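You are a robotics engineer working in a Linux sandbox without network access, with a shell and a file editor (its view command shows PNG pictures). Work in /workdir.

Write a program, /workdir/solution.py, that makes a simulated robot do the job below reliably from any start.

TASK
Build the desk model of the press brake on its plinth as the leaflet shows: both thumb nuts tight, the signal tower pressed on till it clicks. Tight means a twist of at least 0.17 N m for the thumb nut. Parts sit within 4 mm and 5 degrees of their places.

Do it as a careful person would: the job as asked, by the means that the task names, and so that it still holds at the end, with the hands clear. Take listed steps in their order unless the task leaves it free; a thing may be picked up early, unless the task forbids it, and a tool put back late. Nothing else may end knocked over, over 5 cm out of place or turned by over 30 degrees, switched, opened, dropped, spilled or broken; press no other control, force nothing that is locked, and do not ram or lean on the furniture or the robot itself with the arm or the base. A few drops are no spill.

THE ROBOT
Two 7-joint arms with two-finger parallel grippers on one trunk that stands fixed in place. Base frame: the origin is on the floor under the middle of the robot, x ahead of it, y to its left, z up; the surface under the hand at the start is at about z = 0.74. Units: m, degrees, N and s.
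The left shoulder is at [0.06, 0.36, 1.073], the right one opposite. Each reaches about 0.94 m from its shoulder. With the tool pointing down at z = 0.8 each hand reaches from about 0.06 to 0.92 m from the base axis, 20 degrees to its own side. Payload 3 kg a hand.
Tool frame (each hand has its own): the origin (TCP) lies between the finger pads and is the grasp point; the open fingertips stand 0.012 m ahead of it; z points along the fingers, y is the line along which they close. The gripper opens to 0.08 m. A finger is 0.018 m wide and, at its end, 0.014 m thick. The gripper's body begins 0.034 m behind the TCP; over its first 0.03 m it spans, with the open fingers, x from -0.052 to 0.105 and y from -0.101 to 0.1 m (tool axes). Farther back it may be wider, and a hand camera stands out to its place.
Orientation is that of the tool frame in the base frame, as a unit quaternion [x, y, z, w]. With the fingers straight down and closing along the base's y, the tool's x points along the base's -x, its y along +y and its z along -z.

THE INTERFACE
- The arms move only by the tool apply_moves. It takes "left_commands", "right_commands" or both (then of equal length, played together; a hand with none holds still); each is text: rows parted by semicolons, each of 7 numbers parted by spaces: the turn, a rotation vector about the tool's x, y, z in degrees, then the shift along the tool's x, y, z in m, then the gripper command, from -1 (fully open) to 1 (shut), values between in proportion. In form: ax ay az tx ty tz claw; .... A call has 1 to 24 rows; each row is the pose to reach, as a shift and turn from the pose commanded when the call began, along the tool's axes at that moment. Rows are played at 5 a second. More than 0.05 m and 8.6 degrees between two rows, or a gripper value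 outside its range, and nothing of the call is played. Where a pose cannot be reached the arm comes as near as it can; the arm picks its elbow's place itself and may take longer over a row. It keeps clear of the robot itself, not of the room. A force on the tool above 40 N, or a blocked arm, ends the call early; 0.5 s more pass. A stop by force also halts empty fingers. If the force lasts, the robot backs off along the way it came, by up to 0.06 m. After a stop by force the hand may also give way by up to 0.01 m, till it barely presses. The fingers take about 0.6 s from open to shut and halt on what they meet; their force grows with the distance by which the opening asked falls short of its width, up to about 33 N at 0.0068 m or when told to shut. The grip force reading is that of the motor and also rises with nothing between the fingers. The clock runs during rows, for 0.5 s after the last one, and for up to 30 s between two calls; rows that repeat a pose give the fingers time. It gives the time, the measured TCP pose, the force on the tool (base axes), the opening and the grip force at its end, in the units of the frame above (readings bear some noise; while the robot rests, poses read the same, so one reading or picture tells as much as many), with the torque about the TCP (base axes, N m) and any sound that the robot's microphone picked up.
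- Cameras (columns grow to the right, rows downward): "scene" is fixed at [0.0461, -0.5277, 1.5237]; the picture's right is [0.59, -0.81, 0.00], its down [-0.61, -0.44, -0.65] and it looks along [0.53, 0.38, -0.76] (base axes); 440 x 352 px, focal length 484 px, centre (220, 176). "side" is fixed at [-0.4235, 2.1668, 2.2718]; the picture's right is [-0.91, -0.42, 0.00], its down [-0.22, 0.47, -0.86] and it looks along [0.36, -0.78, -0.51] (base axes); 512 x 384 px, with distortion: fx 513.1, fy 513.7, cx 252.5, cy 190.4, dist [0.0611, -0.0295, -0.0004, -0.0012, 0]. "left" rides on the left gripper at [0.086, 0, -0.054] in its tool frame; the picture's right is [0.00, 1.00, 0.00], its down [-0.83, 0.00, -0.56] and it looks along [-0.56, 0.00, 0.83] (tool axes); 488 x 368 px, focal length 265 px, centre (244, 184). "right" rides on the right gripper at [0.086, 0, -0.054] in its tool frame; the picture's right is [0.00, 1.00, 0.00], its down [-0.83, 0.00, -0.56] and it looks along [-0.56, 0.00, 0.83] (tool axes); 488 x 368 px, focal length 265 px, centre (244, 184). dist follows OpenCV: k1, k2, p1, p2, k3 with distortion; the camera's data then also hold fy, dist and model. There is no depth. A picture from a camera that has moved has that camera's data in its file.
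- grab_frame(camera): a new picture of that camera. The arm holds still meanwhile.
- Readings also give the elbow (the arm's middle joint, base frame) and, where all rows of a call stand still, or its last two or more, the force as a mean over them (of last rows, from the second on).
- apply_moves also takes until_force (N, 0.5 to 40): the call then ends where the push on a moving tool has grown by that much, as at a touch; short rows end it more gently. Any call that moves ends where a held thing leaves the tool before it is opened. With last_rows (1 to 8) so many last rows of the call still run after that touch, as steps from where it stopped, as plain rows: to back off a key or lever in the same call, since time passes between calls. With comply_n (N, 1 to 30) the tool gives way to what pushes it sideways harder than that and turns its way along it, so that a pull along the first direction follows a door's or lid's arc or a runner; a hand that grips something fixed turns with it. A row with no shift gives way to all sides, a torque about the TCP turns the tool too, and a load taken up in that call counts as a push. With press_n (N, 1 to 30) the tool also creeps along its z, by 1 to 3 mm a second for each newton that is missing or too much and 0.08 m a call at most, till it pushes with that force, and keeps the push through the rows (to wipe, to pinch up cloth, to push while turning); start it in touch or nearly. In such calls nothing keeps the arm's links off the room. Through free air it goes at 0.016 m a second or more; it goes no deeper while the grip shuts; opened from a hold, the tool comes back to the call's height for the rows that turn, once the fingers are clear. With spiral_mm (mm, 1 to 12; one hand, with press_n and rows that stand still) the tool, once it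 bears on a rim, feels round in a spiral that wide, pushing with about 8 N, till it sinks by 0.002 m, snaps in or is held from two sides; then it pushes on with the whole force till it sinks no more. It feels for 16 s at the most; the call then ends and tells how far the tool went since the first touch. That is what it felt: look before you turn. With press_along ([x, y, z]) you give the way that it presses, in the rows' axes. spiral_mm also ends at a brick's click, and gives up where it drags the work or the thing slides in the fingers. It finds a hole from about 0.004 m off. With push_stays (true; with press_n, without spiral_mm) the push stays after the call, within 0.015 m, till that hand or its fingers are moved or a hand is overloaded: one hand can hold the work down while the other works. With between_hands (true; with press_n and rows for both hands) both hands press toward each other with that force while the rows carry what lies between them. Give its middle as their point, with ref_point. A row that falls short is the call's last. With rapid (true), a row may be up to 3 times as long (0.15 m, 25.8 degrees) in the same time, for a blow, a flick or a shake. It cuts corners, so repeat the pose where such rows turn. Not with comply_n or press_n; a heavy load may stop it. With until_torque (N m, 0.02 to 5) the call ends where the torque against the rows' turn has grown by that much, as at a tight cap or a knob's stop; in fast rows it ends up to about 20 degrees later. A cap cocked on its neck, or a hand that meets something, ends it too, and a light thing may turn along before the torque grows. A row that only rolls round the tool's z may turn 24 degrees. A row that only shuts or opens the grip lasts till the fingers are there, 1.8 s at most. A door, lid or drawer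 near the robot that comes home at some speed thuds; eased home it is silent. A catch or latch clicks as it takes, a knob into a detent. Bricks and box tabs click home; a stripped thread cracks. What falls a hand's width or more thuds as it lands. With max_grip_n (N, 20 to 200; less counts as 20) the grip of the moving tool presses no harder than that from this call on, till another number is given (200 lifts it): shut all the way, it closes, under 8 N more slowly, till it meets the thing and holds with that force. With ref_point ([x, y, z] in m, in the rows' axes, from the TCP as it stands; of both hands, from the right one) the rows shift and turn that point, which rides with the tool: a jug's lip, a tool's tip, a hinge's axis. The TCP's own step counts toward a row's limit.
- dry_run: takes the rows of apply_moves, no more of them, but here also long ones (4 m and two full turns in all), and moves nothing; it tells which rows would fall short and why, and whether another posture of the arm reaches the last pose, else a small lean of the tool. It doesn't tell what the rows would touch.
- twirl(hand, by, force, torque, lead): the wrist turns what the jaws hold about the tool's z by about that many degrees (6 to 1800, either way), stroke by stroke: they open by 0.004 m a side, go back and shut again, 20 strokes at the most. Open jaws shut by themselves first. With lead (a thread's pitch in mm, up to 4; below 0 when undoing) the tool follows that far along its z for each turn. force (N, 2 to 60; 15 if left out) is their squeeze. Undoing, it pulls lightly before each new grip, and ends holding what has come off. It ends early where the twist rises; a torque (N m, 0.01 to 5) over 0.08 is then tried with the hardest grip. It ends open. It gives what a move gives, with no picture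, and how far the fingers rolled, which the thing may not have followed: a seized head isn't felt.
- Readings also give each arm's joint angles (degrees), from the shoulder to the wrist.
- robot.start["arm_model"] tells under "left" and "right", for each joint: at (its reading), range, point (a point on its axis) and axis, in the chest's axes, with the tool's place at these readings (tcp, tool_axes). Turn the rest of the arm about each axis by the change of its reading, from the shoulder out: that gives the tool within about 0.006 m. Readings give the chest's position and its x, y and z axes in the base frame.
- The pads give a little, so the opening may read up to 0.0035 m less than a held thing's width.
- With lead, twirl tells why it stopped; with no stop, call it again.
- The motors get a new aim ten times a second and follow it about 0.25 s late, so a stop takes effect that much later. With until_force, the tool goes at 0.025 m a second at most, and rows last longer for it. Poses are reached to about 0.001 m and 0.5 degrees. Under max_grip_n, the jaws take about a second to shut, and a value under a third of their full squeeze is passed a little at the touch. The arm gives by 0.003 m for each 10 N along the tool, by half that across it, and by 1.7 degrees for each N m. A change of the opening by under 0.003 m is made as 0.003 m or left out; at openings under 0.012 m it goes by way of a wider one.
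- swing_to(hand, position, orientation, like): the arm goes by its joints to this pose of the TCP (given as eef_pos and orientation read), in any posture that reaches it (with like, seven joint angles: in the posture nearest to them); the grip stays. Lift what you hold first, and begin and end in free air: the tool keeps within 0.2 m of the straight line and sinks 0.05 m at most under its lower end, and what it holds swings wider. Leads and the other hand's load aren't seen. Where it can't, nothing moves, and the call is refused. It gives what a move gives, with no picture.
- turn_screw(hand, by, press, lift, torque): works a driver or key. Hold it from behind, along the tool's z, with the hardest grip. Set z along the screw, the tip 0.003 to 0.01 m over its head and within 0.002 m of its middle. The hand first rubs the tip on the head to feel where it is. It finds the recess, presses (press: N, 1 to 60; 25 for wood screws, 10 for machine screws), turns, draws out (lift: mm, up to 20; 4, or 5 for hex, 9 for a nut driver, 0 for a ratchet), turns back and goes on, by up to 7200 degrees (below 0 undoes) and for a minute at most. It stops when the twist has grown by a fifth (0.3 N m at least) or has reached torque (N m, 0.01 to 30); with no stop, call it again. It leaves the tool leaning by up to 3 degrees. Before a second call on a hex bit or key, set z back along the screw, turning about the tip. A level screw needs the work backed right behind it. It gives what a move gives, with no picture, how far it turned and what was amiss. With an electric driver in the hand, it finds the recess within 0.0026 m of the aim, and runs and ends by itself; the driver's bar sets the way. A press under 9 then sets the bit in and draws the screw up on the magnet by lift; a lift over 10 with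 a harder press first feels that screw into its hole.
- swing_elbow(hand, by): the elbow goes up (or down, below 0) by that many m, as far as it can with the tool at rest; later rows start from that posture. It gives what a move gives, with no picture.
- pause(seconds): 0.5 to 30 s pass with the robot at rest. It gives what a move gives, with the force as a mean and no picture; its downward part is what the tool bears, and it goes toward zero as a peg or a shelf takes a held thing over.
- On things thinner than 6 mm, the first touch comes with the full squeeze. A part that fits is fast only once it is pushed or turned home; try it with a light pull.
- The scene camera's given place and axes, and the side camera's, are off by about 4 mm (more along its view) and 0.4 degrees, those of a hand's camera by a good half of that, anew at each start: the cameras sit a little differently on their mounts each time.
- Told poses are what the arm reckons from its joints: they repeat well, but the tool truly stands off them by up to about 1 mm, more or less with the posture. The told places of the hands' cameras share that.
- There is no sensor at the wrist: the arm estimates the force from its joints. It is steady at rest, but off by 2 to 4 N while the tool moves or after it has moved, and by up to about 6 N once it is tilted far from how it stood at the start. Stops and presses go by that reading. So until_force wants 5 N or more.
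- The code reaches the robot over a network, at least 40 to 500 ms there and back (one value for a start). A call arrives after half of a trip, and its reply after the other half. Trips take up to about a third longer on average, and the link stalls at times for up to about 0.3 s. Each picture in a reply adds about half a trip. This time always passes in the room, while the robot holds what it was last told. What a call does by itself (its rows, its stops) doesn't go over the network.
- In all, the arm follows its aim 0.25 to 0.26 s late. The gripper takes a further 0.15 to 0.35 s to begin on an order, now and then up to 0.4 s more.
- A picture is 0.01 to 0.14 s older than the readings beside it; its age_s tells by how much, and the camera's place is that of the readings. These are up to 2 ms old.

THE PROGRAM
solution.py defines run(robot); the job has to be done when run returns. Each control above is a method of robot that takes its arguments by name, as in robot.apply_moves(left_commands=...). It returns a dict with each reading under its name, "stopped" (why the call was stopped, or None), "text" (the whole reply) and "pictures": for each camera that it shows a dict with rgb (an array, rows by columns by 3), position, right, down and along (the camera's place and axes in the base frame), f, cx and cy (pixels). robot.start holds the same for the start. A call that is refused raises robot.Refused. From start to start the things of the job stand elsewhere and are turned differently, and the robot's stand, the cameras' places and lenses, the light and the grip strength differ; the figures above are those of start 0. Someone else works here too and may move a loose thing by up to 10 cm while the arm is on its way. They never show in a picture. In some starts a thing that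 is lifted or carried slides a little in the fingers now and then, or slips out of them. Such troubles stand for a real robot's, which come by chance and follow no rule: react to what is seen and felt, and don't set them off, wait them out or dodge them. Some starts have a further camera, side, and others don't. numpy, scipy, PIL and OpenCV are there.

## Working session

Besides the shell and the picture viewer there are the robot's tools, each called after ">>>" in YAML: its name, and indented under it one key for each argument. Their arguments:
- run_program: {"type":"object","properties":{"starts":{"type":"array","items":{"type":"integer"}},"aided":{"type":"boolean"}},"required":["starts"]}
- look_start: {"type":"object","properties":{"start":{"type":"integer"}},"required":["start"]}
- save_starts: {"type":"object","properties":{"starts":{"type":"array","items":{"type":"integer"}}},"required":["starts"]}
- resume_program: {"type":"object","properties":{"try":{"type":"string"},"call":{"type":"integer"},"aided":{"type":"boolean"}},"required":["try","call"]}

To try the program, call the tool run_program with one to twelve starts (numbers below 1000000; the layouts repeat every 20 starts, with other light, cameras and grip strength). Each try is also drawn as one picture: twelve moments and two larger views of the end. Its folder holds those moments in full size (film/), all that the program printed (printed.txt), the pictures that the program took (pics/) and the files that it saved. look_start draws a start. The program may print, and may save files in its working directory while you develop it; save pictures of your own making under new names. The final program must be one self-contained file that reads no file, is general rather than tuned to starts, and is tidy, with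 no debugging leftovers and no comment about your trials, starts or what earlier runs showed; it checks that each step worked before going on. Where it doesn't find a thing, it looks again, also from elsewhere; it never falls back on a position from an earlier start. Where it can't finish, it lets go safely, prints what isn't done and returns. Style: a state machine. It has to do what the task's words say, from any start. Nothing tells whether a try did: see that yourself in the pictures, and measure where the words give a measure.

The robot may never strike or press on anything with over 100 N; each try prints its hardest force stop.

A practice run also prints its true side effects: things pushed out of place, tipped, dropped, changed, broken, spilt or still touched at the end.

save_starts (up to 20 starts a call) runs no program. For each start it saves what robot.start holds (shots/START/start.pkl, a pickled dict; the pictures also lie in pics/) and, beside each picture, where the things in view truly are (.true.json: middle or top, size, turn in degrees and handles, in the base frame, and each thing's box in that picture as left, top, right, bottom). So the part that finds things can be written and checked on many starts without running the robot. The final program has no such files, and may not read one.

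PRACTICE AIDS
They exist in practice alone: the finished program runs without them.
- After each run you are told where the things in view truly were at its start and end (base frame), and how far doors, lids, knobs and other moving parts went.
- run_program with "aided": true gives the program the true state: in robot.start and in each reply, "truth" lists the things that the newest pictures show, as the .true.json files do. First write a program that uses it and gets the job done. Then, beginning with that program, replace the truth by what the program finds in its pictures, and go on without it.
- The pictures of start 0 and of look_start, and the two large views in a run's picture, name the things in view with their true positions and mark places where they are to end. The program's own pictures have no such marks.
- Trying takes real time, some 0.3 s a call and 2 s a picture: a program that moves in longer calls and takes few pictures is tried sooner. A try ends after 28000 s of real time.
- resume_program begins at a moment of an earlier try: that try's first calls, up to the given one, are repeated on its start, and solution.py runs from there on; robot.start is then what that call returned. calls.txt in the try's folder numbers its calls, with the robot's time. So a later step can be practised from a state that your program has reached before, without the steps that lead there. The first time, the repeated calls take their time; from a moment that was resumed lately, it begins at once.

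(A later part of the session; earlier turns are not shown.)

```bash
cd /workdir && cat src/f_plan.py
```

```text
# ---------------------------------------------------------------- planning

PITCHES = (0, 8, -8, 16, -16, 27, -27, 40, -40)
SKEWS = [(0, 0), (0, 8), (0, -8), (20, 0), (-20, 0), (0, 15), (0, -15), *itertools.product((20, -20), (15, -15))]
CLOSING = {"x": turn("z", 90), "y": np.eye(4), "z": turn("x", 90)}
MEETING = (0.58, 0.0, 1.06)
HIGHEST_WAY = 1.13
FINGER_ROOM = 16 * MM
SAFE_ROOM = 20 * MM
SLIDE = 25 * MM
HOVER = 45 * MM


class Purpose(Enum):
    FIT = auto()
    SET_ASIDE = auto()
    TOW = auto()
    HAND_OVER = auto()


@dataclass
class Plan:
    """One arm takes a part at start and brings it to goal, where in a hand-over the sequel begins.

    reach, grip: the tool's pose in the part's frame before and after the fingers shut; a loose part turns to suit them
    """
    cost: float
    part: Thing
    arm: Arm
    start: np.ndarray
    reach: np.ndarray
    grip: np.ndarray
    width: float
    purpose: Purpose = None
    goal: np.ndarray = None
    sequel: "Plan" = None


def cheapest(plans):
    return min((plan for plan in plans if plan and plan.cost < np.inf), key=attrgetter("cost"), default=None)


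def near(points, frame):
    return points[np.linalg.norm(points[:, :2] - frame[:2, 3], axis=1) < 0.25]


def clears_palm(kind, grip):
    return apply(inverse(grip), kind.corners)[:, 2].min() > -0.03


def grips(kind, purpose):
    """The cost, the tool's pose in the part's frame and the width of each way to hold it from above, cheapest first."""
    places = HANDLES[kind] if purpose is Purpose.TOW else kind.grips
    pitches = (0,) if purpose is Purpose.FIT and kind is NUT else PITCHES
    flips = (0, 180) if kind.symmetry == 360 or purpose is Purpose.TOW else (0,)
    options = []
    for (rank, (x, z, width, *yaw)), pitch, flip in itertools.product(enumerate(places), pitches, flips):
        grip = tool(np.multiply((x, 0, z + min(abs(pitch) / 8, 3)), MM), sum(yaw) + flip, pitch)
        if clears_palm(kind, grip):
            options.append((0.4 * rank + abs(pitch) / 15, grip, width * MM))
    return sorted(options, key=itemgetter(0))


def room_round(frame, boxes, points):
    """The least distance, up to 3 cm, of the points from the boxes (each a middle and half sizes, in the frame)."""
    room, local = 0.03, apply(inverse(frame), points)
    for middle, half_size in boxes:
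        level = local[np.abs(local[:, 2] - middle[2]) < half_size[2] + room]
        room = np.linalg.norm(np.maximum(np.abs(level - middle) - half_size, 0), axis=1).min(initial=room)
    return room


class Planner:
    """Chooses arms, grips and ways that are in reach and clear of everything on the bench."""

    def __init__(self, bench, arms):
        self.bench, self.arms = bench, arms
        self.handy = set()

    def clearance(self, arm, target, opening, points):
        """The room round the arm. A wall may stand at the table's right edge; a drawn-back elbow swings out to it."""
        middles, halves = arm.bulk(target, opening)
        _, rightmost, lowest = (apply(target, middles) - halves @ np.abs(target[:3, :3]).T)[6:].min(0)
        x, y, _ = arm.joints(target)[0]
        rightmost = min(rightmost, y - 0.115 - 0.35 * max(0, arm.shoulder[0] + 0.08 - x))
        return min(room_round(target, zip(middles, halves), points),
                   lowest - TABLE_Z, rightmost - self.bench.table[0][1] - 0.01)

    def route(self, arm, goal, load=None):
        """The way up, across and down to the goal, as low as is safe, and its risk, which is 0 for a safe one."""
        points = np.vstack([self.bench.obstacles(load), arm.other.cloud])
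        opening, least, way = max(arm.read("opening"), arm.asked_opening), np.inf, None

        def risk(target):
            room = self.clearance(arm, target, opening, points)
            if load:
                box = load.kind.middle, np.ptp(load.kind.corners, axis=0) / 2 + SLIDE * UP
                room = min(room, room_round(target @ inverse(arm.pose) @ load.pose, [box], points))
            return max(0, 1 - room / SAFE_ROOM) ** 2 + 20 * max(0, arm.strain(target) - 1.02)

        heights = np.arange(min(max(arm.aim[2, 3], goal[2, 3]), 1.0), HIGHEST_WAY, 0.025)
        for inward, height in itertools.product((0, 0.07, 0.14, 0.21), heights):
            tops = [arm.highest(end, height) for end in (arm.aim, goal)]
            if inward:
                hub = np.array([0.55, 0.2 * arm.sign])
                tops[1:1] = [arm.highest(shift(*np.clip(hub - top[:2, 3], -inward, inward)) @ top, height) for top in tops]
            total = sum(risk(step) for a, b in zip(tops, tops[1:]) for step in [a, *arm.path(a, b, 0.03, 15)])
            if total < least:
                least, way = total, tops + [goal]
            if least == 0:
                break
        return way, least

    def is_free(self, arm, target, points):
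        return all(arm.strain(step) < 0.95 and self.clearance(arm, step, FULL_OPENING, points) > SAFE_ROOM
                   for step in (target, raised(target, 0.08)))

    def vantage(self, arm, point, yaw, distance=0.17, pitch=0):
        """A pose from which the arm's camera sees the point, as near to the one asked for as can be."""
        points = self.bench.obstacles()
        changes = itertools.product((1, 1.2, 1.45, 1.75, 2.1), range(-180, 180, 15), (0, 12, -12, 25, -25, 45))
        for farther, turned, tipped in sorted(changes, key=lambda c: 3 * c[0] + abs(c[1]) / 30 + abs(c[2]) / 20):
            target = looking(point, distance * farther, yaw + turned, pitch + tipped)
            if self.is_free(arm, target, points):
                return target
        return arm.rest

    def witness(self, plan):
        """The pose from which the idle hand's camera best sees the part, both in the fingers and at its goal."""
        arm, kind = plan.arm.other, plan.part.kind
        places = (plan.part.pose, plan.goal)
        drop = places[0][2, 3] - places[1][2, 3]
        points = np.vstack([self.bench.obstacles(), plan.arm.cloud, plan.arm.cloud - drop * UP])
        solids = [(plan.arm.pose, hand(plan.width))] + [(thing.pose, thing.kind.prisms) for thing in self.bench.model]
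        point = np.mean([apply(place, kind.middle) for place in places], 0)

        def merit(target):
            eye, total = (target @ LENS)[:3, 3], 0.0
            for weight, place in zip((2, 1), places):
                patches, normals = apply(place, kind.patches[::5]), kind.normals[::5] @ place[:3, :3].T
                total += weight * np.log(apparent_areas(patches, normals, eye) @ in_sight(patches, eye, solids) + 1e-5)
            return total + 2 * abs(unit(eye - point) @ plan.arm.pose[:3, 1])

        targets = []
        for yaw, pitch in itertools.product(range(-180, 180, 15), (0, 15, 30)):
            outward = (looking(point, distance, yaw, pitch) for distance in (0.2, 0.24, 0.28, 0.33, 0.39))
            targets += itertools.islice((target for target in outward if self.is_free(arm, target, points)), 1)
        targets.sort(key=merit, reverse=True)
        return next((target for target in targets if self.route(arm, target)[1] == 0), arm.rest)

    def effort(self, arm, target, opening, points):
        """The cost of working at a pose and of coming straight down to it; infinite where that can't be done."""
        if target[1, 3] * arm.sign < -0.2 or target[2, 2] > -0.45 or abs(target[2, 1]) > 0.3:
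            return np.inf
        strain = max(arm.strain(target), arm.strain(raised(target, 0.1)))
        if strain > 1:
            return np.inf
        room = min(self.clearance(arm, raised(target, height), opening, points) for height in (0, 0.025))
        if room < 1.5 * MM:
            return np.inf
        return 3 * max(0, strain - 0.7) + (max(0, 0.01 - room) / 0.004) ** 2 + abs(arm.twist(target)) / 360

    def take(self, arm, part, starts, grip, width, points, skews):
        """The first half of a plan: the easiest way for the arm to get the grip on the part, or None."""
        kind, opening = part.kind, width + FINGER_ROOM
        tips = list(itertools.product((-0.01, 0.01), np.multiply((-1, 1), opening / 2 + 0.014), [FINGERTIP]))
        floor = min(TABLE_Z + kind.elevation(starts[0]) + 2 * MM, apply(starts[0], kind.middle)[2] - 2 * MM)

        def option(start, yaw, roll):
            target = start @ grip @ turn("z", yaw) @ turn("x", roll)
            lift = max(0, floor - apply(target, tips)[:, 2].min())
            target = raised(target, lift)
            cost = self.effort(arm, target, opening, points) + lift / 0.004 + (abs(yaw) + abs(roll)) / 3
            return Plan(cost, part, arm, start, inverse(start) @ target, grip, width)

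        return next(filter(None, (cheapest(option(start, *skew) for start in starts) for skew in skews)), None)

    def leave(self, plan, purpose, goals, points):
        """The plan with its second half: the easiest of the goals; or None."""
        return cheapest(replace(plan, purpose=purpose, goal=goal,
                                cost=plan.cost + self.effort(plan.arm, goal @ plan.grip, plan.width + RELEASE_ROOM, points))
                        for goal in goals)

    def carry(self, purpose, part, start, goals, points):
        """The best plan to bring a part from start to one of the goals, or None."""
        kind, at_start, at_goal = part.kind, near(points, start), near(points, goals[0])
        starts = [start] if purpose is Purpose.TOW else kind.alike(start)
        skews = SKEWS if purpose is Purpose.SET_ASIDE else SKEWS[:1]
        best = None
        for (cost, grip, width), arm in itertools.product(grips(kind, purpose), self.arms):
            if best and cost >= best.cost:
                break
            if plan := self.take(arm, part, starts, grip, width, at_start, skews):
                plan.cost += cost
                best = cheapest([best, self.leave(plan, purpose, goals, at_goal)])
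        if lean(start) > 25:
            return cheapest([best] + [self.relay(arm, purpose, part, goals, at_start, at_goal) for arm in self.arms])
        return best

    def relay(self, arm, purpose, part, goals, at_start, at_goal):
        """The best plan in which the arm picks up a fallen part and the other one takes it on to a goal, or None."""
        kind, firsts, best = part.kind, [], None
        for (axis, *middle, width), flip, pitch in itertools.product(PINCHES[kind], (0, 180), range(0, 360, 15)):
            grip = pose(np.multiply(middle, MM)) @ CLOSING[axis] @ turn("z", flip) @ turn("y", pitch)
            starts = [start for start in kind.alike(part.pose) if (start @ grip)[2, 2] < -0.75]
            plan = starts and self.take(arm, part, starts, grip, width * MM, at_start, SKEWS)
            if plan and clears_palm(kind, plan.reach):
                firsts.append(replace(plan, cost=plan.cost + lean(plan.start @ grip @ DOWN) / 15,
                                      grip=pose(plan.reach[:3, 3], grip[:3, :3]), purpose=Purpose.HAND_OVER))
        seconds = (self.leave(Plan(cost, part, arm.other, None, grip, grip, width), purpose, goals, at_goal)
                   for cost, grip, width in grips(kind, purpose) if firsts)
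        for first, second in itertools.product(sorted(firsts, key=attrgetter("cost")), filter(None, seconds)):
            for turned in (turn("z", degrees) for degrees in range(0, 360, kind.symmetry or 90)):
                if not best or first.cost + second.cost < best.cost:
                    grip = turned @ second.grip
                    best = cheapest([best, self.meet(first, replace(second, reach=grip, grip=grip, goal=second.goal @ turned.T))])
        return best

    def meet(self, first, second):
        """The two plans joined by a hand-over, the tools in a V and their cameras low; None if the hands would touch."""
        (x1, _, z1), (x2, _, z2) = first.grip[:3, :3].T, second.grip[:3, :3].T
        if z1 @ z2 > 0.3:
            return None
        facing = Rotation.align_vectors([(0, second.arm.sign, 0), -UP], [z1 - z2, z1 + z2 + 0.3 * x1 + 0.2 * x2], (9, 1))
        meeting = pose(MEETING, facing[0].as_matrix()) @ pose(-first.part.kind.middle)
        cost = first.cost + second.cost
        for plan, other, wider in ((first, second, RELEASE_ROOM), (second, first, FINGER_ROOM)):
            target, points = meeting @ plan.grip, other.arm.hull(meeting @ other.grip, other.width)
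            room = min(self.clearance(plan.arm, backed(target, back), plan.width + extra, points)
                       for back, extra in ((0, 0), (0, wider), (0.02, wider)))
            if room < 1.5 * MM or plan.arm.strain(target) > 0.5 or abs(plan.arm.twist(target) * plan.arm.sign + 70) > 115:
                return None
            cost += (max(0, 0.01 - room) / 0.004) ** 2 + abs(target[2, 1])
        return replace(first, cost=cost, goal=meeting, sequel=replace(second, start=meeting))

    def fit(self, part, start, seat, points):
        return self.carry(Purpose.FIT, part, start, part.kind.alike(self.bench.plinth.pose @ seat), points)

    def free_spots(self, kind, points):
        """Spots on the table with room for a part, the handiest first."""
        spots = np.array(list(itertools.product(np.arange(self.bench.table[0][0] + 0.02 + kind.size / 2, 0.76, 0.02),
                                                np.arange(-0.3, 0.31, 0.02))))
        room = cKDTree(points[:, :2]).query(spots)[0] - kind.size / 2
        spots, room = spots[room > 0.02], room[room > 0.02]
        one_sided = [max(arm.strain(tool((x, y, TABLE_Z))) for arm in self.arms) > 0.95 or abs(y) > 0.19 for x, y in spots]
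        return spots[np.argsort(0.05 * np.abs(spots[:, 1]) + 0.1 * np.array(one_sided) - np.minimum(room, 0.07))]

    def refuge(self, plan):
        """Where a held part can be left: where it came from or, if that was the other hand, on the table."""
        kind = plan.part.kind
        if kind.elevation(plan.start) < MODEL_HEIGHT:
            return plan.start
        spot = next(iter(self.free_spots(kind, self.bench.obstacles(plan.part))), (0.55, 0.45))
        return kind.on_table(pose((*spot, 0), plan.goal[:3, :3]))

    def set_aside(self, part, keep_free=None):
        """A plan to stand a loose part on a free spot: off the points to keep free, else one it can be fitted from."""
        bench, kind = self.bench, part.kind
        points, outlook = bench.obstacles(part), bench.outlook(part)
        for spot in self.free_spots(kind, np.vstack([points, outlook if keep_free is None else keep_free]))[:24:3]:
            goals = [kind.on_table(shift(*spot) @ turn("z", yaw)) for yaw in range(0, 360, 30)]
            plan = self.carry(Purpose.SET_ASIDE, part, part.pose, goals, points)
            if plan and (keep_free is not None or self.fit(part, plan.goal, part.seat, outlook)):
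                return plan
        return None

    def overreach(self, plinth_pose):
        """The greatest strain that a part still to be fitted would ask of its arm with the plinth there."""
        strains = [0]
        for part in self.bench.parts:
            if not part.fitted:
                arms = [arm for arm, rack in zip(self.arms, self.bench.racks) if part.rack in (rack, None)]
                targets = [tool(apply(plinth_pose @ part.seat, (x * MM, 0, z * MM))) for x, z, *_ in part.kind.grips]
                strains.append(min(max(arm.strain(target), arm.strain(raised(target, 0.1)))
                                   for arm in arms for target in targets))
        return max(strains)

    def tow(self):
        """A plan to slide the plinth into reach by a plate that stands in it, or first to clear its way."""
        bench, plinth = self.bench, self.bench.plinth
        others = [thing for thing in bench.things if thing.pose is not None and thing not in bench.model]
        options = []
        for way in itertools.product(np.arange(-0.2, 0.001, 0.01), np.arange(-0.1, 0.101, 0.01), [0]):
            if self.overreach(pose(way) @ plinth.pose) < 0.9 and (plinth.cloud[:, 0] + way[0]).min() > bench.table[0][0]:
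                stages = [inverse(pose(np.multiply(way, part)) @ plinth.pose) for part in (0.33, 0.67, 1)]
                hit = [thing for thing in others if any(
                    (np.abs(apply(stage, thing.cloud)[:, :2]) < PLINTH.corners.max(0)[:2] + 0.012).all(1).any()
                    for stage in stages)]
                if all(thing in bench.parts and not thing.rack for thing in hit):
                    options.append((np.linalg.norm(way) + 0.06 * len(hit), way, hit))
        if not options:
            return None
        _, way, hit = min(options, key=lambda option: option[0])
        handle = bench.model[-1]
        plan = self.carry(Purpose.TOW, handle, handle.pose, [pose(way) @ handle.pose], bench.obstacles(*bench.model, *hit))
        if plan and hit:
            return self.set_aside(hit[0], np.vstack([plinth.cloud + np.multiply(way, part) for part in (0.5, 1)]))
        return plan

    def prepare(self):
        """A plan to move a loose part that would be out of the hands' reach when its turn comes."""
        for part in self.bench.parts:
            if part.berth is None and part.pose is not None and not part.fitted and part not in self.handy:
                if self.fit(part, part.pose, part.seat, self.bench.outlook(part)):
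                    self.handy.add(part)
                elif plan := self.set_aside(part):
                    return plan
        return None

    def next_plan(self, parts):
        """What to do next toward fitting the given parts, which belong to one step."""
        bench = self.bench
        if len(bench.model) == 3 and self.overreach(bench.plinth.pose) > 0.96 and (plan := self.tow()):
            return plan
        if len(bench.model) > 2 and (plan := self.prepare()):
            return plan
        for part in parts:
            twins = [twin for twin in parts if twin.kind is part.kind]
            if plan := cheapest(self.fit(twin, twin.pose, part.seat, bench.obstacles(twin)) for twin in twins):
                part.seat = plan.part.seat
                plan.part.seat = inverse(bench.plinth.pose) @ (plan.sequel or plan).goal
                return plan
        return self.tow() if len(bench.model) == 2 else None
```

```bash
cd /workdir && cat src/e_bench.py src/g_job.py | head -c 29500
```

```text
# ---------------------------------------------------------------- what stands on the table

LEAST_MATCH = 0.22
GOOD_MATCH = 0.33
BOARD_HEIGHT = 17.5 * MM


class Bench:
    """Everything on the table, as far as the cameras have found it."""

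    def __init__(self):
        self.plinth, self.racks, self.leaflet, self.steps = make_kit()
        self.parts = [part for step in self.steps for part in step]
        self.things = [self.plinth, *self.racks, self.leaflet, *self.parts]
        self.table = None

    @property
    def model(self):
        return self.group(self.plinth)

    def group(self, thing):
        """The thing and the parts that stand in it."""
        return [thing] + [part for part in self.parts if (self.plinth if part.fitted else part.rack) is thing]

    def obstacles(self, *without):
        return np.vstack([np.zeros((0, 3))]
                         + [thing.cloud for thing in self.things if thing.pose is not None and thing not in without])

    def outlook(self, part):
        """The obstacles as they will stand when it is the part's turn."""
        earlier = self.parts[:self.parts.index(part)]
        return np.vstack([self.obstacles(part, *earlier)]
                         + [apply(self.plinth.pose @ other.seat, other.kind.cloud) for other in earlier])

    def put(self, thing, frame):
        thing.pose = frame
        for part in self.group(thing)[1:]:
            part.pose = None if frame is None else frame @ (part.seat if part.fitted else part.berth)

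    def match(self, things, views):
        """How well the views bear the things out where they are believed to be, from 0 to 1."""
        return edge_match(things, views, self.things) * colour_match(things, views, self.things)

    def sighting(self, thing, views, frame, bounds, pivot, trust=1.0):
        """The match and the pose of the thing as the views show it, starting from the frame."""
        self.put(thing, frame)
        align(self.group(thing), views, self.things, bounds, pivot)
        return trust * self.match(self.group(thing), views), thing.pose

    def sightings(self, thing, views, chart, attitude, elevation=0.0):
        """Sightings of the thing, turned from upright by the attitude, at the chart's likeliest spots."""
        kind, upright = thing.kind, lean(attitude) == 0
        resting = raised(kind.on_table(attitude @ pose(-kind.middle)), elevation)
        self.put(thing, resting)
        yaws = range(-120, -59, 4) if kind is LEAFLET else range(0, (kind.symmetry or 1) if upright else 360, 8)
        doubt = {PLINTH: 180, HOUSING: 45}.get(kind, 360 if upright else 180)
        length, width, _ = np.ptp(thing.cloud, axis=0) / MM
        bounds = slack(4 + length / 9, 4 + width / 9, yaw=min(25, 1.5 / kind.size))
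        trust = 1.0 if upright and not elevation else 0.93
        for guess, yaw in itertools.product(chart.guesses(self.group(thing), yaws, self.table), range(0, 360, doubt)):
            pivot = guess @ turn("z", yaw)
            yield self.sighting(thing, views, pivot @ resting, bounds, pivot, trust)

    def search(self, thing, views, least=LEAST_MATCH, dropped=False):
        """Looks for the thing all over the table. Tells whether it was found.

        A part that may have been dropped is also sought lying, on the plinth or a rack, and askew.
        """
        kind, before = thing.kind, thing.pose
        self.put(thing, None)
        on_table, on_boards = Chart(views, self.things), Chart(views, [self.leaflet, *self.parts])
        finds = [(least, None), *self.sightings(thing, views, on_table, np.eye(4))]
        if before is not None:
            finds.append(self.sighting(thing, views, before, slack(12, 12, yaw=12), pose(apply(before, kind.middle))))
        if dropped:
            finds += self.sightings(thing, views, on_boards, np.eye(4), BOARD_HEIGHT)
            for fall in FALLS[kind]:
                finds += self.sightings(thing, views, on_table, turn(*fall))
                finds += self.sightings(thing, views, on_boards, turn(*fall), BOARD_HEIGHT)
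            likeliest = [frame for _, frame in sorted(finds, key=itemgetter(0))[-4:]] + [before]
            finds += [self.sighting(thing, views, frame, slack(8, 8, 16, 20, 20, 10), pose(apply(frame, kind.middle)), 0.85)
                      for frame in likeliest if frame is not None]
        self.put(thing, max(finds, key=itemgetter(0))[1])
        return thing.pose is not None

    def recognise(self, thing, views):
        """Looks for the thing near where it is believed to be. Tells whether it was found."""
        before, middle = thing.pose, thing.middle
        turns = thing.kind.turns or abs(before[2, 2]) < 0.9
        score, found = self.sighting(thing, views, before, slack(24, 24, yaw=20 * turns), pose(middle))
        if score > GOOD_MATCH and np.linalg.norm(thing.middle - middle) < 0.02 and gap(before, found)[1] < 16:
            return True
        self.put(thing, before)
        return False

    def locate_model(self, own, witness):
        """Fits the model to the working hand's view, and the other hand's view to the model."""
        self.put(self.plinth, PLINTH.on_table(self.plinth.pose))
        align(self.model, [own, witness], self.things, slack(10, 10, yaw=5))
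        if self.match(self.model, [own, witness]) < GOOD_MATCH:
            return False
        places = []
        for view in (witness, own):
            align(self.model, [view], self.things, slack(1.5, 1.5, 0.8, yaw=0.5))
            places.append(self.plinth.pose)
        witness.told_camera = places[1] @ inverse(places[0]) @ witness.told_camera
        return True

    def locate_seat(self, part, views):
        """The part's place, shifted with the play of the parts that are to bear it."""
        nominal, changes = self.plinth.pose @ part.seat, []
        for bearer in part.bearers:
            if bearer is not self.plinth:
                align([bearer], views, self.things, slack(0.6, 0.6, roll=0.6, pitch=0.6 * (bearer.kind is POST)))
            changes.append(offset(inverse(nominal) @ bearer.pose @ inverse(bearer.seat) @ part.seat))
        return nominal @ nudge(np.mean(changes, 0) * (1, 1, 0, 0, 0, 1))

    def check_hold(self, part, views, tool_pose, swivel):
        """Finds how the part sits between the fingers, in case it has slid, or swivelled by up to so many degrees."""
        gripped, turns = part.pose, part.kind.turns
        align([part], views, self.things, slack(0.8, 0.8, 0.6, 0.5, 0.6, min(swivel, 2)), tool_pose)
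        steady, score = part.pose, self.match([part], views)
        part.pose = gripped
        align([part], views, self.things, slack(14, 0.8, 28, 0.5, 25, swivel), tool_pose)
        align([part], views, self.things, slack(3, 0.5, 3, 0.3, 4, 0.3 * turns), tool_pose)
        if self.match([part], views) < score * 1.1:
            part.pose = steady

    def find_at_seat(self, part, views):
        """Finds how the part sits in or near its place on the model. Tells whether it is seen there."""
        seat, turns = self.plinth.pose @ part.seat, part.kind.turns
        part.pose = seat
        align([part], views, self.things, slack(1.2, 1.2, 0.8, 1, 1, turns))
        near, score = part.pose, self.match([part], views)
        part.pose = seat
        align([part], views, self.things, slack(10, 10, 14, 10, 10, 10 * turns))
        if self.match([part], views) < score * 1.15:
            part.pose = near
        return self.match([part], views) > GOOD_MATCH

    def is_seated(self, part):
        misses = np.linalg.norm(apply(part.pose - self.plinth.pose @ part.seat, part.kind.corners), axis=1)
        return misses.mean() < 3.5 * MM and misses.max() < 5.5 * MM
# ---------------------------------------------------------------- the job

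SURVEY_SPOTS = [(0.52, 0.33, -25), (0.76, 0.33, -12), (0.76, 0.11, 0), (0.52, 0.08, -25)]
ORBIT = [(65, 0), (-20, 20), (-20, -25), (-100, 0), (-165, -15)]
SIDE_STEPS = [(0, 0), (0, 0), (1.2, 0), (-1.2, 0), (0, 1), (0, -1), (2.5, 0), (-2.5, 0)]
SURVEY_YAWS = (0, -35, 30)
TRIES_PER_PART = 10
SEARCHES_PER_THING = 14
THREAD_PITCH = 1 * MM
TIGHT_TORQUES = (0.3, 0.2)
PRESS_FORCE = 28


class State(Enum):
    SURVEY = auto()
    CHOOSE = auto()
    SEARCH = auto()
    APPROACH = auto()
    GRASP = auto()
    TOW = auto()
    CARRY = auto()
    HAND_OVER = auto()
    AIM = auto()
    FOLLOW = auto()
    SET_DOWN = auto()
    INSERT = auto()
    START_THREAD = auto()
    TIGHTEN = auto()
    PRESS = auto()
    RELEASE = auto()
    INSPECT = auto()
    FINISH = auto()
    DONE = auto()


FASTENING = {NUT: State.TIGHTEN, TOWER: State.PRESS}


class Job:
    """The state machine. Each state is the method of its name, which returns the next state."""

    def __init__(self, robot):
        self.robot = robot
        self.arms = [Arm(robot, "left"), Arm(robot, "right")]
        self.arms[1].other, self.arms[0].other = self.arms
        self.bench = Bench()
        self.planner = Planner(self.bench, self.arms)
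        self.plan = None
        self.sought = None
        self.in_hand = None
        self.misses = 0
        self.tries = Counter()

    def run(self, state=State.SURVEY):
        while state is not State.DONE:
            try:
                state = getattr(self, state.name.lower())()
            except self.robot.Refused as refusal:
                print(f"The robot refused a move: {refusal}")
                state = State.DONE if state is State.FINISH else State.FINISH
        undone = [part.kind.name for part in self.bench.parts if not part.fitted]
        print("Not done: " + ", ".join(undone) if undone else "The model is built.")

    def may_try(self, what, limit=TRIES_PER_PART):
        self.tries[what] += 1
        return self.tries[what] <= limit

    # ------------------------------------------------------------ moves that several states share

    def retire(self, arm):
        if not arm.at_rest:
            arm.sweep(*self.planner.route(arm, arm.rest)[0])

    def travel(self, arm, goal, load=None):
        self.retire(arm.other)
        return arm.sweep(*self.planner.route(arm, goal, load)[0], step=0.04 if load is None else 0.03)

    def look_at(self, arm, point, yaw, **wishes):
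        arm.asked_opening = FULL_OPENING
        self.travel(arm, self.planner.vantage(arm, point, yaw, **wishes))
        return arm.look()

    def look_round(self, arm, thing):
        distance = 0.14 + thing.kind.size / 2
        return [self.look_at(arm, thing.middle, yaw * arm.sign, distance=distance) for yaw in (50, -40, -130)]

    def overview(self, yaw):
        """Pictures of the whole table, from high above everything on it."""
        views = []
        for arm in self.arms:
            arm.asked_opening = FULL_OPENING
            arm.sweep(raised(arm.aim, max(0, 1.05 - arm.aim[2, 3])), arm.rest)
        for arm in self.arms:
            for x, y, pitch in SURVEY_SPOTS:
                arm.sweep(looking((x, y * arm.sign, TABLE_Z), 0.39, yaw * arm.sign, pitch))
                views.append(arm.look())
            arm.sweep(arm.rest)
        return views

    def follow_hand(self):
        self.plan.part.pose = self.plan.arm.pose @ self.in_hand

    def call_witness(self):
        arm = self.plan.arm.other
        arm.asked_opening = FULL_OPENING
        arm.sweep(*self.planner.route(arm, self.planner.witness(self.plan))[0])

    def back_off(self):
        arm = self.plan.arm
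        above = raised(arm.aim, HOVER)
        if not arm.go(above, step=0.01):
            arm.go(above, step=0.01)

    def take_hold(self, plan):
        """Goes in and shuts the fingers on the part. Tells whether they hold it."""
        arm, part = plan.arm, plan.part
        target = part.pose @ plan.reach
        if not arm.go(target, step=0.005, until_force=10) and gap(arm.pose, target)[0] > 2.5 * MM:
            return False
        arm.set_opening(0)
        missed = (inverse(arm.pose) @ part.pose @ plan.grip)[:3, 3]
        if arm.holds(plan.width):
            self.in_hand = pose(missed * (1, 0, 1)) @ inverse(plan.grip)
        return arm.holds(plan.width)

    def let_go(self):
        self.plan.arm.loosen(self.plan.width)
        self.in_hand = None
        self.back_off()

    def lost(self):
        """Takes the hands away from a part that they missed or dropped, to look for it below."""
        plan, part = self.plan, self.plan.part
        if self.in_hand is not None:
            self.follow_hand()
            below = (end for end in (plan.start, plan.goal)
                     if np.linalg.norm((end - part.pose)[:2, 3]) < 0.03 and part.kind.elevation(end) < MODEL_HEIGHT)
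            part.pose = next(below, part.kind.on_table(part.pose))
        self.let_go()
        self.retire(plan.arm.other)
        self.sought = self.bench.plinth if part.fitted else part
        return State.SEARCH

    # ------------------------------------------------------------ the states

    def survey(self):
        """Finds everything on the table and calibrates the cameras on the plinth."""
        bench = self.bench
        if not self.may_try(State.SURVEY, len(SURVEY_YAWS)):
            return State.FINISH
        views = self.overview(SURVEY_YAWS[self.tries[State.SURVEY] - 1])
        bench.table = Chart(views, []).table()
        large = [bench.plinth, *bench.racks, bench.leaflet]
        if not all([bench.search(thing, views) for thing in large]):
            return State.SURVEY
        close = [self.look_at(arm, bench.plinth.middle, yaw * arm.sign, distance=0.23, pitch=pitch)
                 for arm in self.arms for yaw, pitch in ORBIT]
        if not calibrate(self.arms, bench.plinth, views + close, bench.things):
            return State.SURVEY
        for rack in bench.racks:
            align(bench.group(rack), views, bench.things, slack(6, 6, yaw=2))
        for part in bench.parts:
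            if part.pose is None:
                bench.search(part, views)
        return State.CHOOSE

    def choose(self):
        """Plans the next move of the leaflet's first unfinished step."""
        step = next((step for step in self.bench.steps if not all(part.fitted for part in step)), [])
        parts = [part for part in step if not part.fitted]
        if not parts:
            return State.FINISH
        self.sought = next((part for part in parts if part.pose is None), None)
        if self.sought:
            return State.SEARCH
        self.plan = self.planner.next_plan(parts)
        return State.APPROACH if self.plan and self.may_try(self.plan.part) else State.FINISH

    def search(self):
        """Looks closely round the spot where a thing is believed to be; without such a spot, all over the table."""
        thing, bench = self.sought, self.bench
        self.planner.handy.clear()
        if not self.may_try((thing, State.SEARCH), SEARCHES_PER_THING):
            return State.FINISH
        if thing.pose is None:
            yaw = SURVEY_YAWS[self.tries[thing, State.SEARCH] % len(SURVEY_YAWS)]
            bench.search(thing, self.overview(yaw), LEAST_MATCH, thing in bench.parts)
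            return State.SEARCH
        spot = thing.middle
        arm = min(self.arms, key=lambda arm: arm.strain(tool(spot)) - arm.sign * spot[1])
        found = bench.search(thing, self.look_round(arm, thing), GOOD_MATCH, thing in bench.parts)
        return State.CHOOSE if found and np.linalg.norm(thing.middle - spot) < 0.04 else State.SEARCH

    def approach(self):
        """Goes over the part and makes sure that it is still there."""
        plan, bench = self.plan, self.bench
        arm, part = plan.arm, plan.part
        part.pose = plan.start
        arm.asked_opening = min(plan.width + FINGER_ROOM, FULL_OPENING)
        if not self.travel(arm, raised(plan.start @ plan.reach, HOVER)):
            return State.CHOOSE
        views = [arm.look()]
        self.sought = bench.plinth if part.fitted else part.rack or part
        if not bench.recognise(self.sought, views):
            return State.SEARCH
        if self.sought is not part:
            align([part], views, bench.things, slack(0.6, 0.6, roll=1.5, pitch=1 * (part.kind is POST)))
        distance, angle = gap(plan.start, part.pose)
        return State.GRASP if distance < 6 * MM and angle < 6 else State.CHOOSE

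    def grasp(self):
        """Takes the part and, unless it serves as a handle, lifts it clear."""
        plan, arm = self.plan, self.plan.arm
        plan.part.rack = None
        if not self.take_hold(plan):
            return self.lost()
        if plan.purpose is Purpose.TOW:
            return State.TOW
        arm.go(raised(arm.aim, HOVER), step=0.006)
        return State.CARRY if arm.holds(plan.width) else self.lost()

    def tow(self):
        """Slides the plinth by the plate in the fingers."""
        plan, bench = self.plan, self.bench
        before = plan.arm.pose
        plan.arm.go(raised(plan.goal @ inverse(plan.start) @ plan.arm.aim, -0.5 * MM), step=0.004, hold=2)
        bench.put(bench.plinth, shift(*(plan.arm.pose - before)[:2, 3]) @ bench.plinth.pose)
        plan.goal = plan.part.pose
        return State.RELEASE

    def carry(self):
        """Brings the part to the other hand, or over its goal with the idle hand's camera beside it."""
        plan = self.plan
        self.follow_hand()
        passing = plan.purpose is Purpose.HAND_OVER
        over = plan.goal if passing else raised(plan.goal @ pose(plan.part.kind.bypass), SLIDE)
        self.travel(plan.arm, over @ inverse(self.in_hand), plan.part)
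        self.follow_hand()
        if not plan.arm.holds(plan.width):
            return self.lost()
        if passing:
            return State.HAND_OVER
        self.call_witness()
        self.misses, plan.arm.sounds = 0, ""
        return State.AIM

    def hand_over(self):
        """The other hand takes the part by its top, and the first one lets go."""
        plan, bench, sequel = self.plan, self.bench, self.plan.sequel
        giver, taker, part = plan.arm, sequel.arm, plan.part
        taker.asked_opening = sequel.width + FINGER_ROOM
        if taker.at_rest:
            taker.sweep(backed(part.pose @ sequel.grip, 3 * HOVER))
        taker.go(backed(part.pose @ sequel.grip, HOVER), step=0.015, hold=2)
        giver.go(hold=1)
        if not giver.holds(plan.width):
            taker.go(backed(taker.aim, 2 * HOVER))
            return self.lost()
        views = [giver.look(), taker.look()]
        self.follow_hand()
        bench.check_hold(part, views, giver.pose, swivel=12)
        align([part], views[1:], bench.things, slack(1.5, 3, 1.5), taker.pose)
        if not self.take_hold(sequel):
            taker.loosen(sequel.width)
            taker.go(backed(taker.aim, 3 * HOVER), step=0.01)
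            return State.HAND_OVER if self.may_try(part) else State.FINISH
        giver.loosen(plan.width)
        giver.go(backed(giver.aim, 3 * HOVER), step=0.01)
        self.plan = sequel
        return State.CARRY

    def aim(self):
        """Finds the held part and its goal in the pictures of both hands."""
        plan, bench = self.plan, self.bench
        views = [plan.arm.look(), plan.arm.other.look()]
        self.follow_hand()
        if plan.purpose is Purpose.FIT:
            if not bench.locate_model(*views):
                return State.FOLLOW
            plan.goal = bench.locate_seat(plan.part, views)
        bench.check_hold(plan.part, views, plan.arm.pose, 20 if plan.part.kind is PANEL else 0.5 * plan.part.kind.turns)
        self.in_hand = inverse(plan.arm.pose) @ plan.part.pose
        return State.INSERT if plan.purpose is Purpose.FIT else State.SET_DOWN

    def follow(self):
        """Looks for the model, which has been moved, with the idle hand, while the other one keeps what it holds."""
        plan, bench = self.plan, self.bench
        load = None if self.in_hand is None else plan.part
        self.travel(plan.arm, plan.arm.rest, load)
        plan.part.pose = None
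        views = self.look_round(plan.arm.other, bench.plinth)
        if not bench.search(bench.plinth, views, GOOD_MATCH) or not self.may_try(plan.part):
            return State.FINISH
        plan.goal = bench.plinth.pose @ plan.part.seat
        if not load:
            self.travel(plan.arm, raised(plan.goal @ plan.grip, HOVER))
            return State.INSPECT
        if plan.arm.strain(plan.goal @ plan.grip) > 1:
            plan.goal, plan.purpose = self.planner.refuge(plan), Purpose.SET_ASIDE
        return State.CARRY

    def set_down(self):
        """Stands the part on the table."""
        plan = self.plan
        goal = plan.goal @ inverse(self.in_hand)
        plan.arm.go(raised(goal, 0.014), step=0.01)
        plan.arm.go(raised(goal, -1 * MM), step=0.0015, until_force=6)
        if not plan.arm.holds(plan.width):
            return self.lost()
        plan.part.pose = plan.goal
        self.let_go()
        self.retire(plan.arm.other)
        return State.CHOOSE

    def insert(self):
        """Lowers the part into its place; where it lands on an edge, the next try goes a little to one side."""
        plan = self.plan
        arm, kind = plan.arm, plan.part.kind
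        goal = plan.goal @ inverse(self.in_hand)
        goal = shift(*apply(turn("z", arm.twist(goal)), (*SIDE_STEPS[self.misses], 0)) * MM) @ goal
        beside = pose(plan.goal[:3, :2] @ kind.bypass[:2]) @ goal
        arm.go(raised(beside, kind.bypass[2] + 0.012), raised(beside, kind.travel + 0.008), step=0.006)
        if arm.holds(plan.width):
            arm.go(raised(goal, kind.travel + 0.004), step=0.002, hold=1)
        if arm.holds(plan.width):
            arm.go(raised(goal, -1.5 * MM), step=0.0015, until_force=7)
        if not arm.holds(plan.width):
            return self.lost()
        self.misses += 1
        if arm.pose[2, 3] - goal[2, 3] > kind.proud + 3 * MM and self.misses < len(SIDE_STEPS):
            arm.go(raised(goal, kind.travel + 0.014), step=0.005, hold=2)
            return State.AIM
        return State.START_THREAD if kind is NUT else FASTENING.get(kind, State.RELEASE)

    def start_thread(self):
        """Turns the nut on the end of its stud, first back and then on, so that it takes the thread."""
        plan, arm = self.plan, self.plan.arm
        self.retire(arm.other)
        axis = pose(plan.goal[:3, 3])
        for end, sink in enumerate((0, 1.2 * MM)):
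            degrees = 0.9 * arm.roll_room()[end]
            shares = np.linspace(0, 1, int(abs(degrees) / 7) + 2)[1:]
            arm.go(*[raised(axis @ turn("z", -share * degrees) @ inverse(axis) @ arm.aim, -share * sink)
                     for share in shares])
        return State.TIGHTEN

    def tighten(self):
        """Runs the nut down with a light grip, which slips at the end, then turns it tight with a firm one."""
        plan, arm = self.plan, self.plan.arm
        centre, loose = (plan.goal @ plan.grip)[:3, 3], plan.width + 7 * MM

        def new_grip(opening, position):
            arm.set_opening(loose)
            arm.roll(arm.roll_room()[0], position)
            arm.set_opening(opening)

        def resists(torque):
            arm.roll(45, centre, rate=2, until_torque=torque)
            return "torque" in str(arm.reply["stopped"])

        arm.set_opening(loose)
        arm.go(tool(centre, arm.twist(arm.aim)), step=0.004, until_force=10)
        for strokes in (8, 2, 4):
            for _ in range(strokes):
                new_grip(plan.width - 2.5 * MM, centre + THREAD_PITCH * UP)
                arm.roll(arm.roll_room()[1], centre)
            for torque in TIGHT_TORQUES:
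                new_grip(0, centre)
                if all(resists(torque) for _ in range(2)):
                    plan.part.fastened = True
                    return State.RELEASE
        return State.RELEASE

    def press(self):
        """Presses on the top of the tower with the shut fingertips and listens for its click."""
        plan, arm = self.plan, self.plan.arm
        if self.in_hand is not None:
            self.let_go()
        top = tool(apply(plan.goal, (0, 0, TOWER.corners[:, 2].max() + FINGERTIP)), arm.twist(arm.aim))
        arm.set_opening(0)
        arm.go(raised(top, 0.012), step=0.006, hold=1)
        arm.go(raised(top, -3 * MM), step=0.0015, until_force=6)
        arm.go(hold=12, press_n=PRESS_FORCE)
        plan.part.fastened = "snap" in arm.sounds or "click" in arm.sounds
        self.back_off()
        arm.set_opening(FULL_OPENING / 2)
        return State.INSPECT

    def release(self):
        """Lets go of the part in its place."""
        self.let_go()
        return State.INSPECT

    def inspect(self):
        """Checks with both cameras that the part sits in its place."""
        arm, part, bench = self.plan.arm, self.plan.part, self.bench
        part.pose = self.plan.goal
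        if arm.other.at_rest:
            self.call_witness()
        views = [arm.look(), arm.other.look()]
        self.retire(arm.other)
        if not bench.locate_model(*views):
            return State.FOLLOW
        self.sought, part.fitted = part, False
        if not bench.find_at_seat(part, views):
            return State.SEARCH
        part.fitted = bench.is_seated(part) and (part.fastened or part.kind not in FASTENING)
        centred = np.linalg.norm((part.pose - self.plan.goal)[:2, 3]) < 3 * MM
        if not part.fitted and centred and part.kind in FASTENING:
            return FASTENING[part.kind] if self.may_try((part, "fastening"), 2) else State.FINISH
        return State.CHOOSE

    def finish(self):
        """Puts back what a hand still holds and takes the hands clear."""
        if self.in_hand is not None:
            self.plan.goal = self.planner.refuge(self.plan)
            self.follow_hand()
            self.travel(self.plan.arm, raised(self.plan.goal @ inverse(self.in_hand), HOVER), self.plan.part)
            self.set_down()
        for arm in self.arms:
            self.retire(arm)
        return State.DONE


def run(robot):
    Job(robot).run()
```

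```bash
cd /workdir && cat src/e_bench.py src/g_job.py | tail -c +29501; cat dev/hooks.py dev/drop.py
```

```text
# ================================================================ development hooks
import pickle as _pk, time as _time, sys as _sys, types as _types, copy as _copy, io as _io, base64 as _b64, zlib as _zl
cv2.setNumThreads(1)
np.set_printoptions(precision=2, suppress=True, linewidth=200)
_LOG = open('log.txt', 'w'); _D = _types.SimpleNamespace(n=0, job=None, views=0, truth=None, clock=0, depth=0, state=None)
_K = np.array([1e3, 1e3, 1e3, 57.3, 57.3, 57.3])
def _log(*a): print(*a, file=_LOG, flush=True)
class _P(_pk.Pickler):
    def persistent_id(s, o):
        if isinstance(o, _Spy): return ('robot', '')
        if isinstance(o, Kind): return ('g', [k for k, v in _G.items() if v is o][0])
        if isinstance(o, Enum): return (type(o).__name__, o.name)
        if isinstance(o, type) and _G.get(o.__name__) is o: return ('g', o.__name__)
class _U(_pk.Unpickler):
    def persistent_load(s, p): return _D.robot if p[0] == 'robot' else _G[p[1]] if p[0] == 'g' else _G[p[0]][p[1]]
_G = globals()
def _dumps(o):
    b = _io.BytesIO(); _P(b).dump(o); return b.getvalue()
class _Spy:
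    def __init__(s, r): s.r = r; s.start = r.start; s.Refused = r.Refused
    def __getattr__(s, name):
        def call(**k):
            _D.n += 1
            try: r = getattr(s.r, name)(**k)
            except s.Refused as e: _log('   REFUSED', name, e); raise
            _D.truth = r.pop('truth', None) or _D.truth
            if name == 'grab_frame':
                _D.views += 1
                with open('views.pkl', 'ab') as f: _pk.dump(dict(pic=r['pictures'][k['camera']], side=k['camera'], job=_dumps(_D.job), truth=_D.truth, state=_D.state, n=_D.views), f)
                _log('   #%d view %d %s' % (_D.n, _D.views, k['camera'])); return r
            side = k.get('hand') or ('left' if 'left_commands' in k else 'right'); _D.clock = r.get('clock', _D.clock)
            ex = [l[:400] for l in r['text'].split('\n') if not l.startswith(('left_', 'right_', 'left joints', 'right joints', 'chest', 'clock', 'stops so'))]
            if name == 'dry_run': _log('   dry', ex); return r
            _log('   #%d %.0fs %s' % (_D.n, _D.clock, side[0]), {a: b for a, b in k.items() if 'commands' not in a and a != 'hand'} or '', np.array(r[side + '_eef_pos']) * 1e3, 'F', np.array(r[side + '_force']), 'Mz', r[side + '_moment'][2], 'o %.1f g %.0f' % (r[side + '_opening'] * 1e3, r[side + '_grip_force']), *ex)
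            return r
        return call
def _truth_err(t):
    if not _D.truth or t.pose is None: return ''
    c = [u for u in _D.truth if u['name'].endswith(t.kind.name)]
    if not c: return ''
    u = min(c, key=lambda u: np.linalg.norm(u['centre'] - t.middle))
    return 'truth-est %s yaw %.0f tilt %s' % (t.pose[:3, :3].T @ (u['centre'] - t.middle) * 1e3, wrap(u['yaw'] + 90 * (t.kind in (FRAME, PANEL)) - heading(t.pose), t.kind.symmetry or .01), u['tilt'])
_align = align
def align(things, views, world, bounds, *a, **k):
    p = things[0].pose; r = _align(things, views, world, bounds, *a, **k)
    if not _D.depth: _log('     align', things[0].kind.name, len(things), offset(inverse(p) @ things[0].pose) * _K, 'e %.2f c %.2f' % (edge_match(things, views, world), colour_match(things, views, world)), _truth_err(things[0]))
    return r
def _quiet(f, say):
    def g(*a, **k):
        _D.depth += 1; t = _time.process_time(); r = f(*a, **k); _D.depth -= 1; _log('    ', say(r, *a), '%.1fs' % (_time.process_time() - t)); return r
    return g
Bench.search = _quiet(Bench.search, lambda r, b, t, v, *a: 'search %s %s' % (t.kind.name, (t.middle, round(heading(t.pose)), t.pose[2, :3], round(b.match(b.group(t), v), 2), _truth_err(t)) if r else None))
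calibrate = _quiet(calibrate, lambda r, arms, *a: 'calibrate %s %s' % (r, [str(np.r_[offset(x.mount) * _K, x.bias * 1e3]) for x in arms]))
_play = Arm.play
def _play2(s, poses, **k):
    r = _play(s, poses, **k); _log('        err', (s.pose - poses[-1])[:3, 3] * 1e3, 'q', np.round(s.read('joint angles')).astype(int), 'elb', np.array(s.read('elbow')), '' if r else 'NOT ARRIVED'); return r
Arm.play = _play2
def _wrap(name):
    f = getattr(Job, name)
    def g(s):
        _D.job = s; _D.state = name; p = s.plan
        if name == 'choose' and _STOP(s): name2 = 'finish'; _log('STOP'); open('ck_%d.pkl' % _D.n, 'wb').write(_dumps(s)); return State.FINISH
        if name in ('choose', 'aim', 'finish', 'tighten', 'press', 'search'): open('ck_%d.pkl' % _D.n, 'wb').write(_dumps(s))
        d = ''
        if name == 'approach': d = '%s %s %s cost %.1f pitch %.0f grip %s' % (p.purpose.name, p.part.kind.name, p.arm.side, p.cost, lean(p.start @ p.reach @ DOWN), p.grip[:3, 3] * 1e3)
        elif name == 'search': d = s.sought.kind.name
        elif p and name != 'choose': d = p.part.kind.name
        _log(name.upper(), d, '@%d t=%.0f cpu=%.0f' % (_D.n, _D.clock, _time.process_time()))
        return f(s)
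    setattr(Job, name, g)
for _s in State:
    if _s.name != 'DONE': _wrap(_s.name.lower())
_STOP = lambda job: False
_CK = None
def run(robot):
    _D.robot = r = _Spy(robot)
    if _CK:
        _D.n = _CK[0]; job = _U(_io.BytesIO(_zl.decompress(_b64.b64decode(_CK[1])))).load(); state = State[_CK[2]]
        for k, v in vars(Job(r)).items(): vars(job).setdefault(k, v)
    else: job, state = Job(r), State.SURVEY
    job.run(state)

# ---- practice: drop parts on purpose
_rng = np.random.default_rng(); _todo = None; _dropped = set(); _KINDS = None
_choose0, _carry0 = Job.choose, Job.carry
def _choose(s):
    global _todo
    if _KINDS is None: return _choose0(s)
    _D.job = s; open('ck_%d.pkl' % _D.n, 'wb').write(_dumps(s)); _log('CHOOSE @%d t=%.0f' % (_D.n, _D.clock))
    if _todo is None: _todo = [p for p in s.bench.parts if p.kind in _KINDS]
    while _todo:
        p = _todo[0]
        if p.pose is not None and (p not in _dropped or lean(p.pose) > 20) and s.may_try(p, 5):
            s.plan = s.planner.set_aside(p, s.bench.plinth.cloud)
            if s.plan: return State.APPROACH
            _log('NOPLAN', p.kind.name)
        _todo.pop(0)
    return State.FINISH
def _carry(s):
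    p = s.plan; part = p.part; arm = p.arm
    if part in _dropped or not _DROP(part): return _carry0(s)
    _dropped.add(part); s.follow_hand(); _log('DROP', part.kind.name, '@%d' % _D.n)
    sp = np.array(list(itertools.product(np.arange(s.bench.table[0][0] + 0.09, 0.74, 0.02), arm.sign * np.arange(-0.1, 0.46, 0.02))))
    room = np.minimum(cKDTree(s.bench.obstacles(part)[:, :2]).query(sp)[0], sp[:, 1] - s.bench.table[0][1] - .06)
    spot = sp[np.argmax(np.minimum(room, 0.04 + part.kind.size / 2) - 0.1 * np.linalg.norm(sp - part.middle[:2], axis=1))]
    T = tool((*spot, 0), -40 * arm.sign, _rng.choice([0, 25, 42])) @ turn('x', _rng.choice([-28, 0, 28]) if part.kind.size < .07 else _rng.choice([-35, 35]))
    if lean(T @ DOWN) < 20: T = T @ turn('y', -40)
    T = raised(T, 0.05 - part.kind.elevation(T @ s.in_hand))
    while s.planner.clearance(arm, T, .05, s.bench.obstacles(part)) < .012: T = raised(T, .01)
    s.travel(arm, T, part); arm.set_opening(.06); arm.go(raised(tool(arm.aim[:3, 3], arm.twist(arm.aim)), .03))
    s.in_hand = pose((0, 0, .02)) @ DOWN
    return s.lost()
_DROP = lambda part: True
Job.choose, Job.carry = _choose, _carry
```

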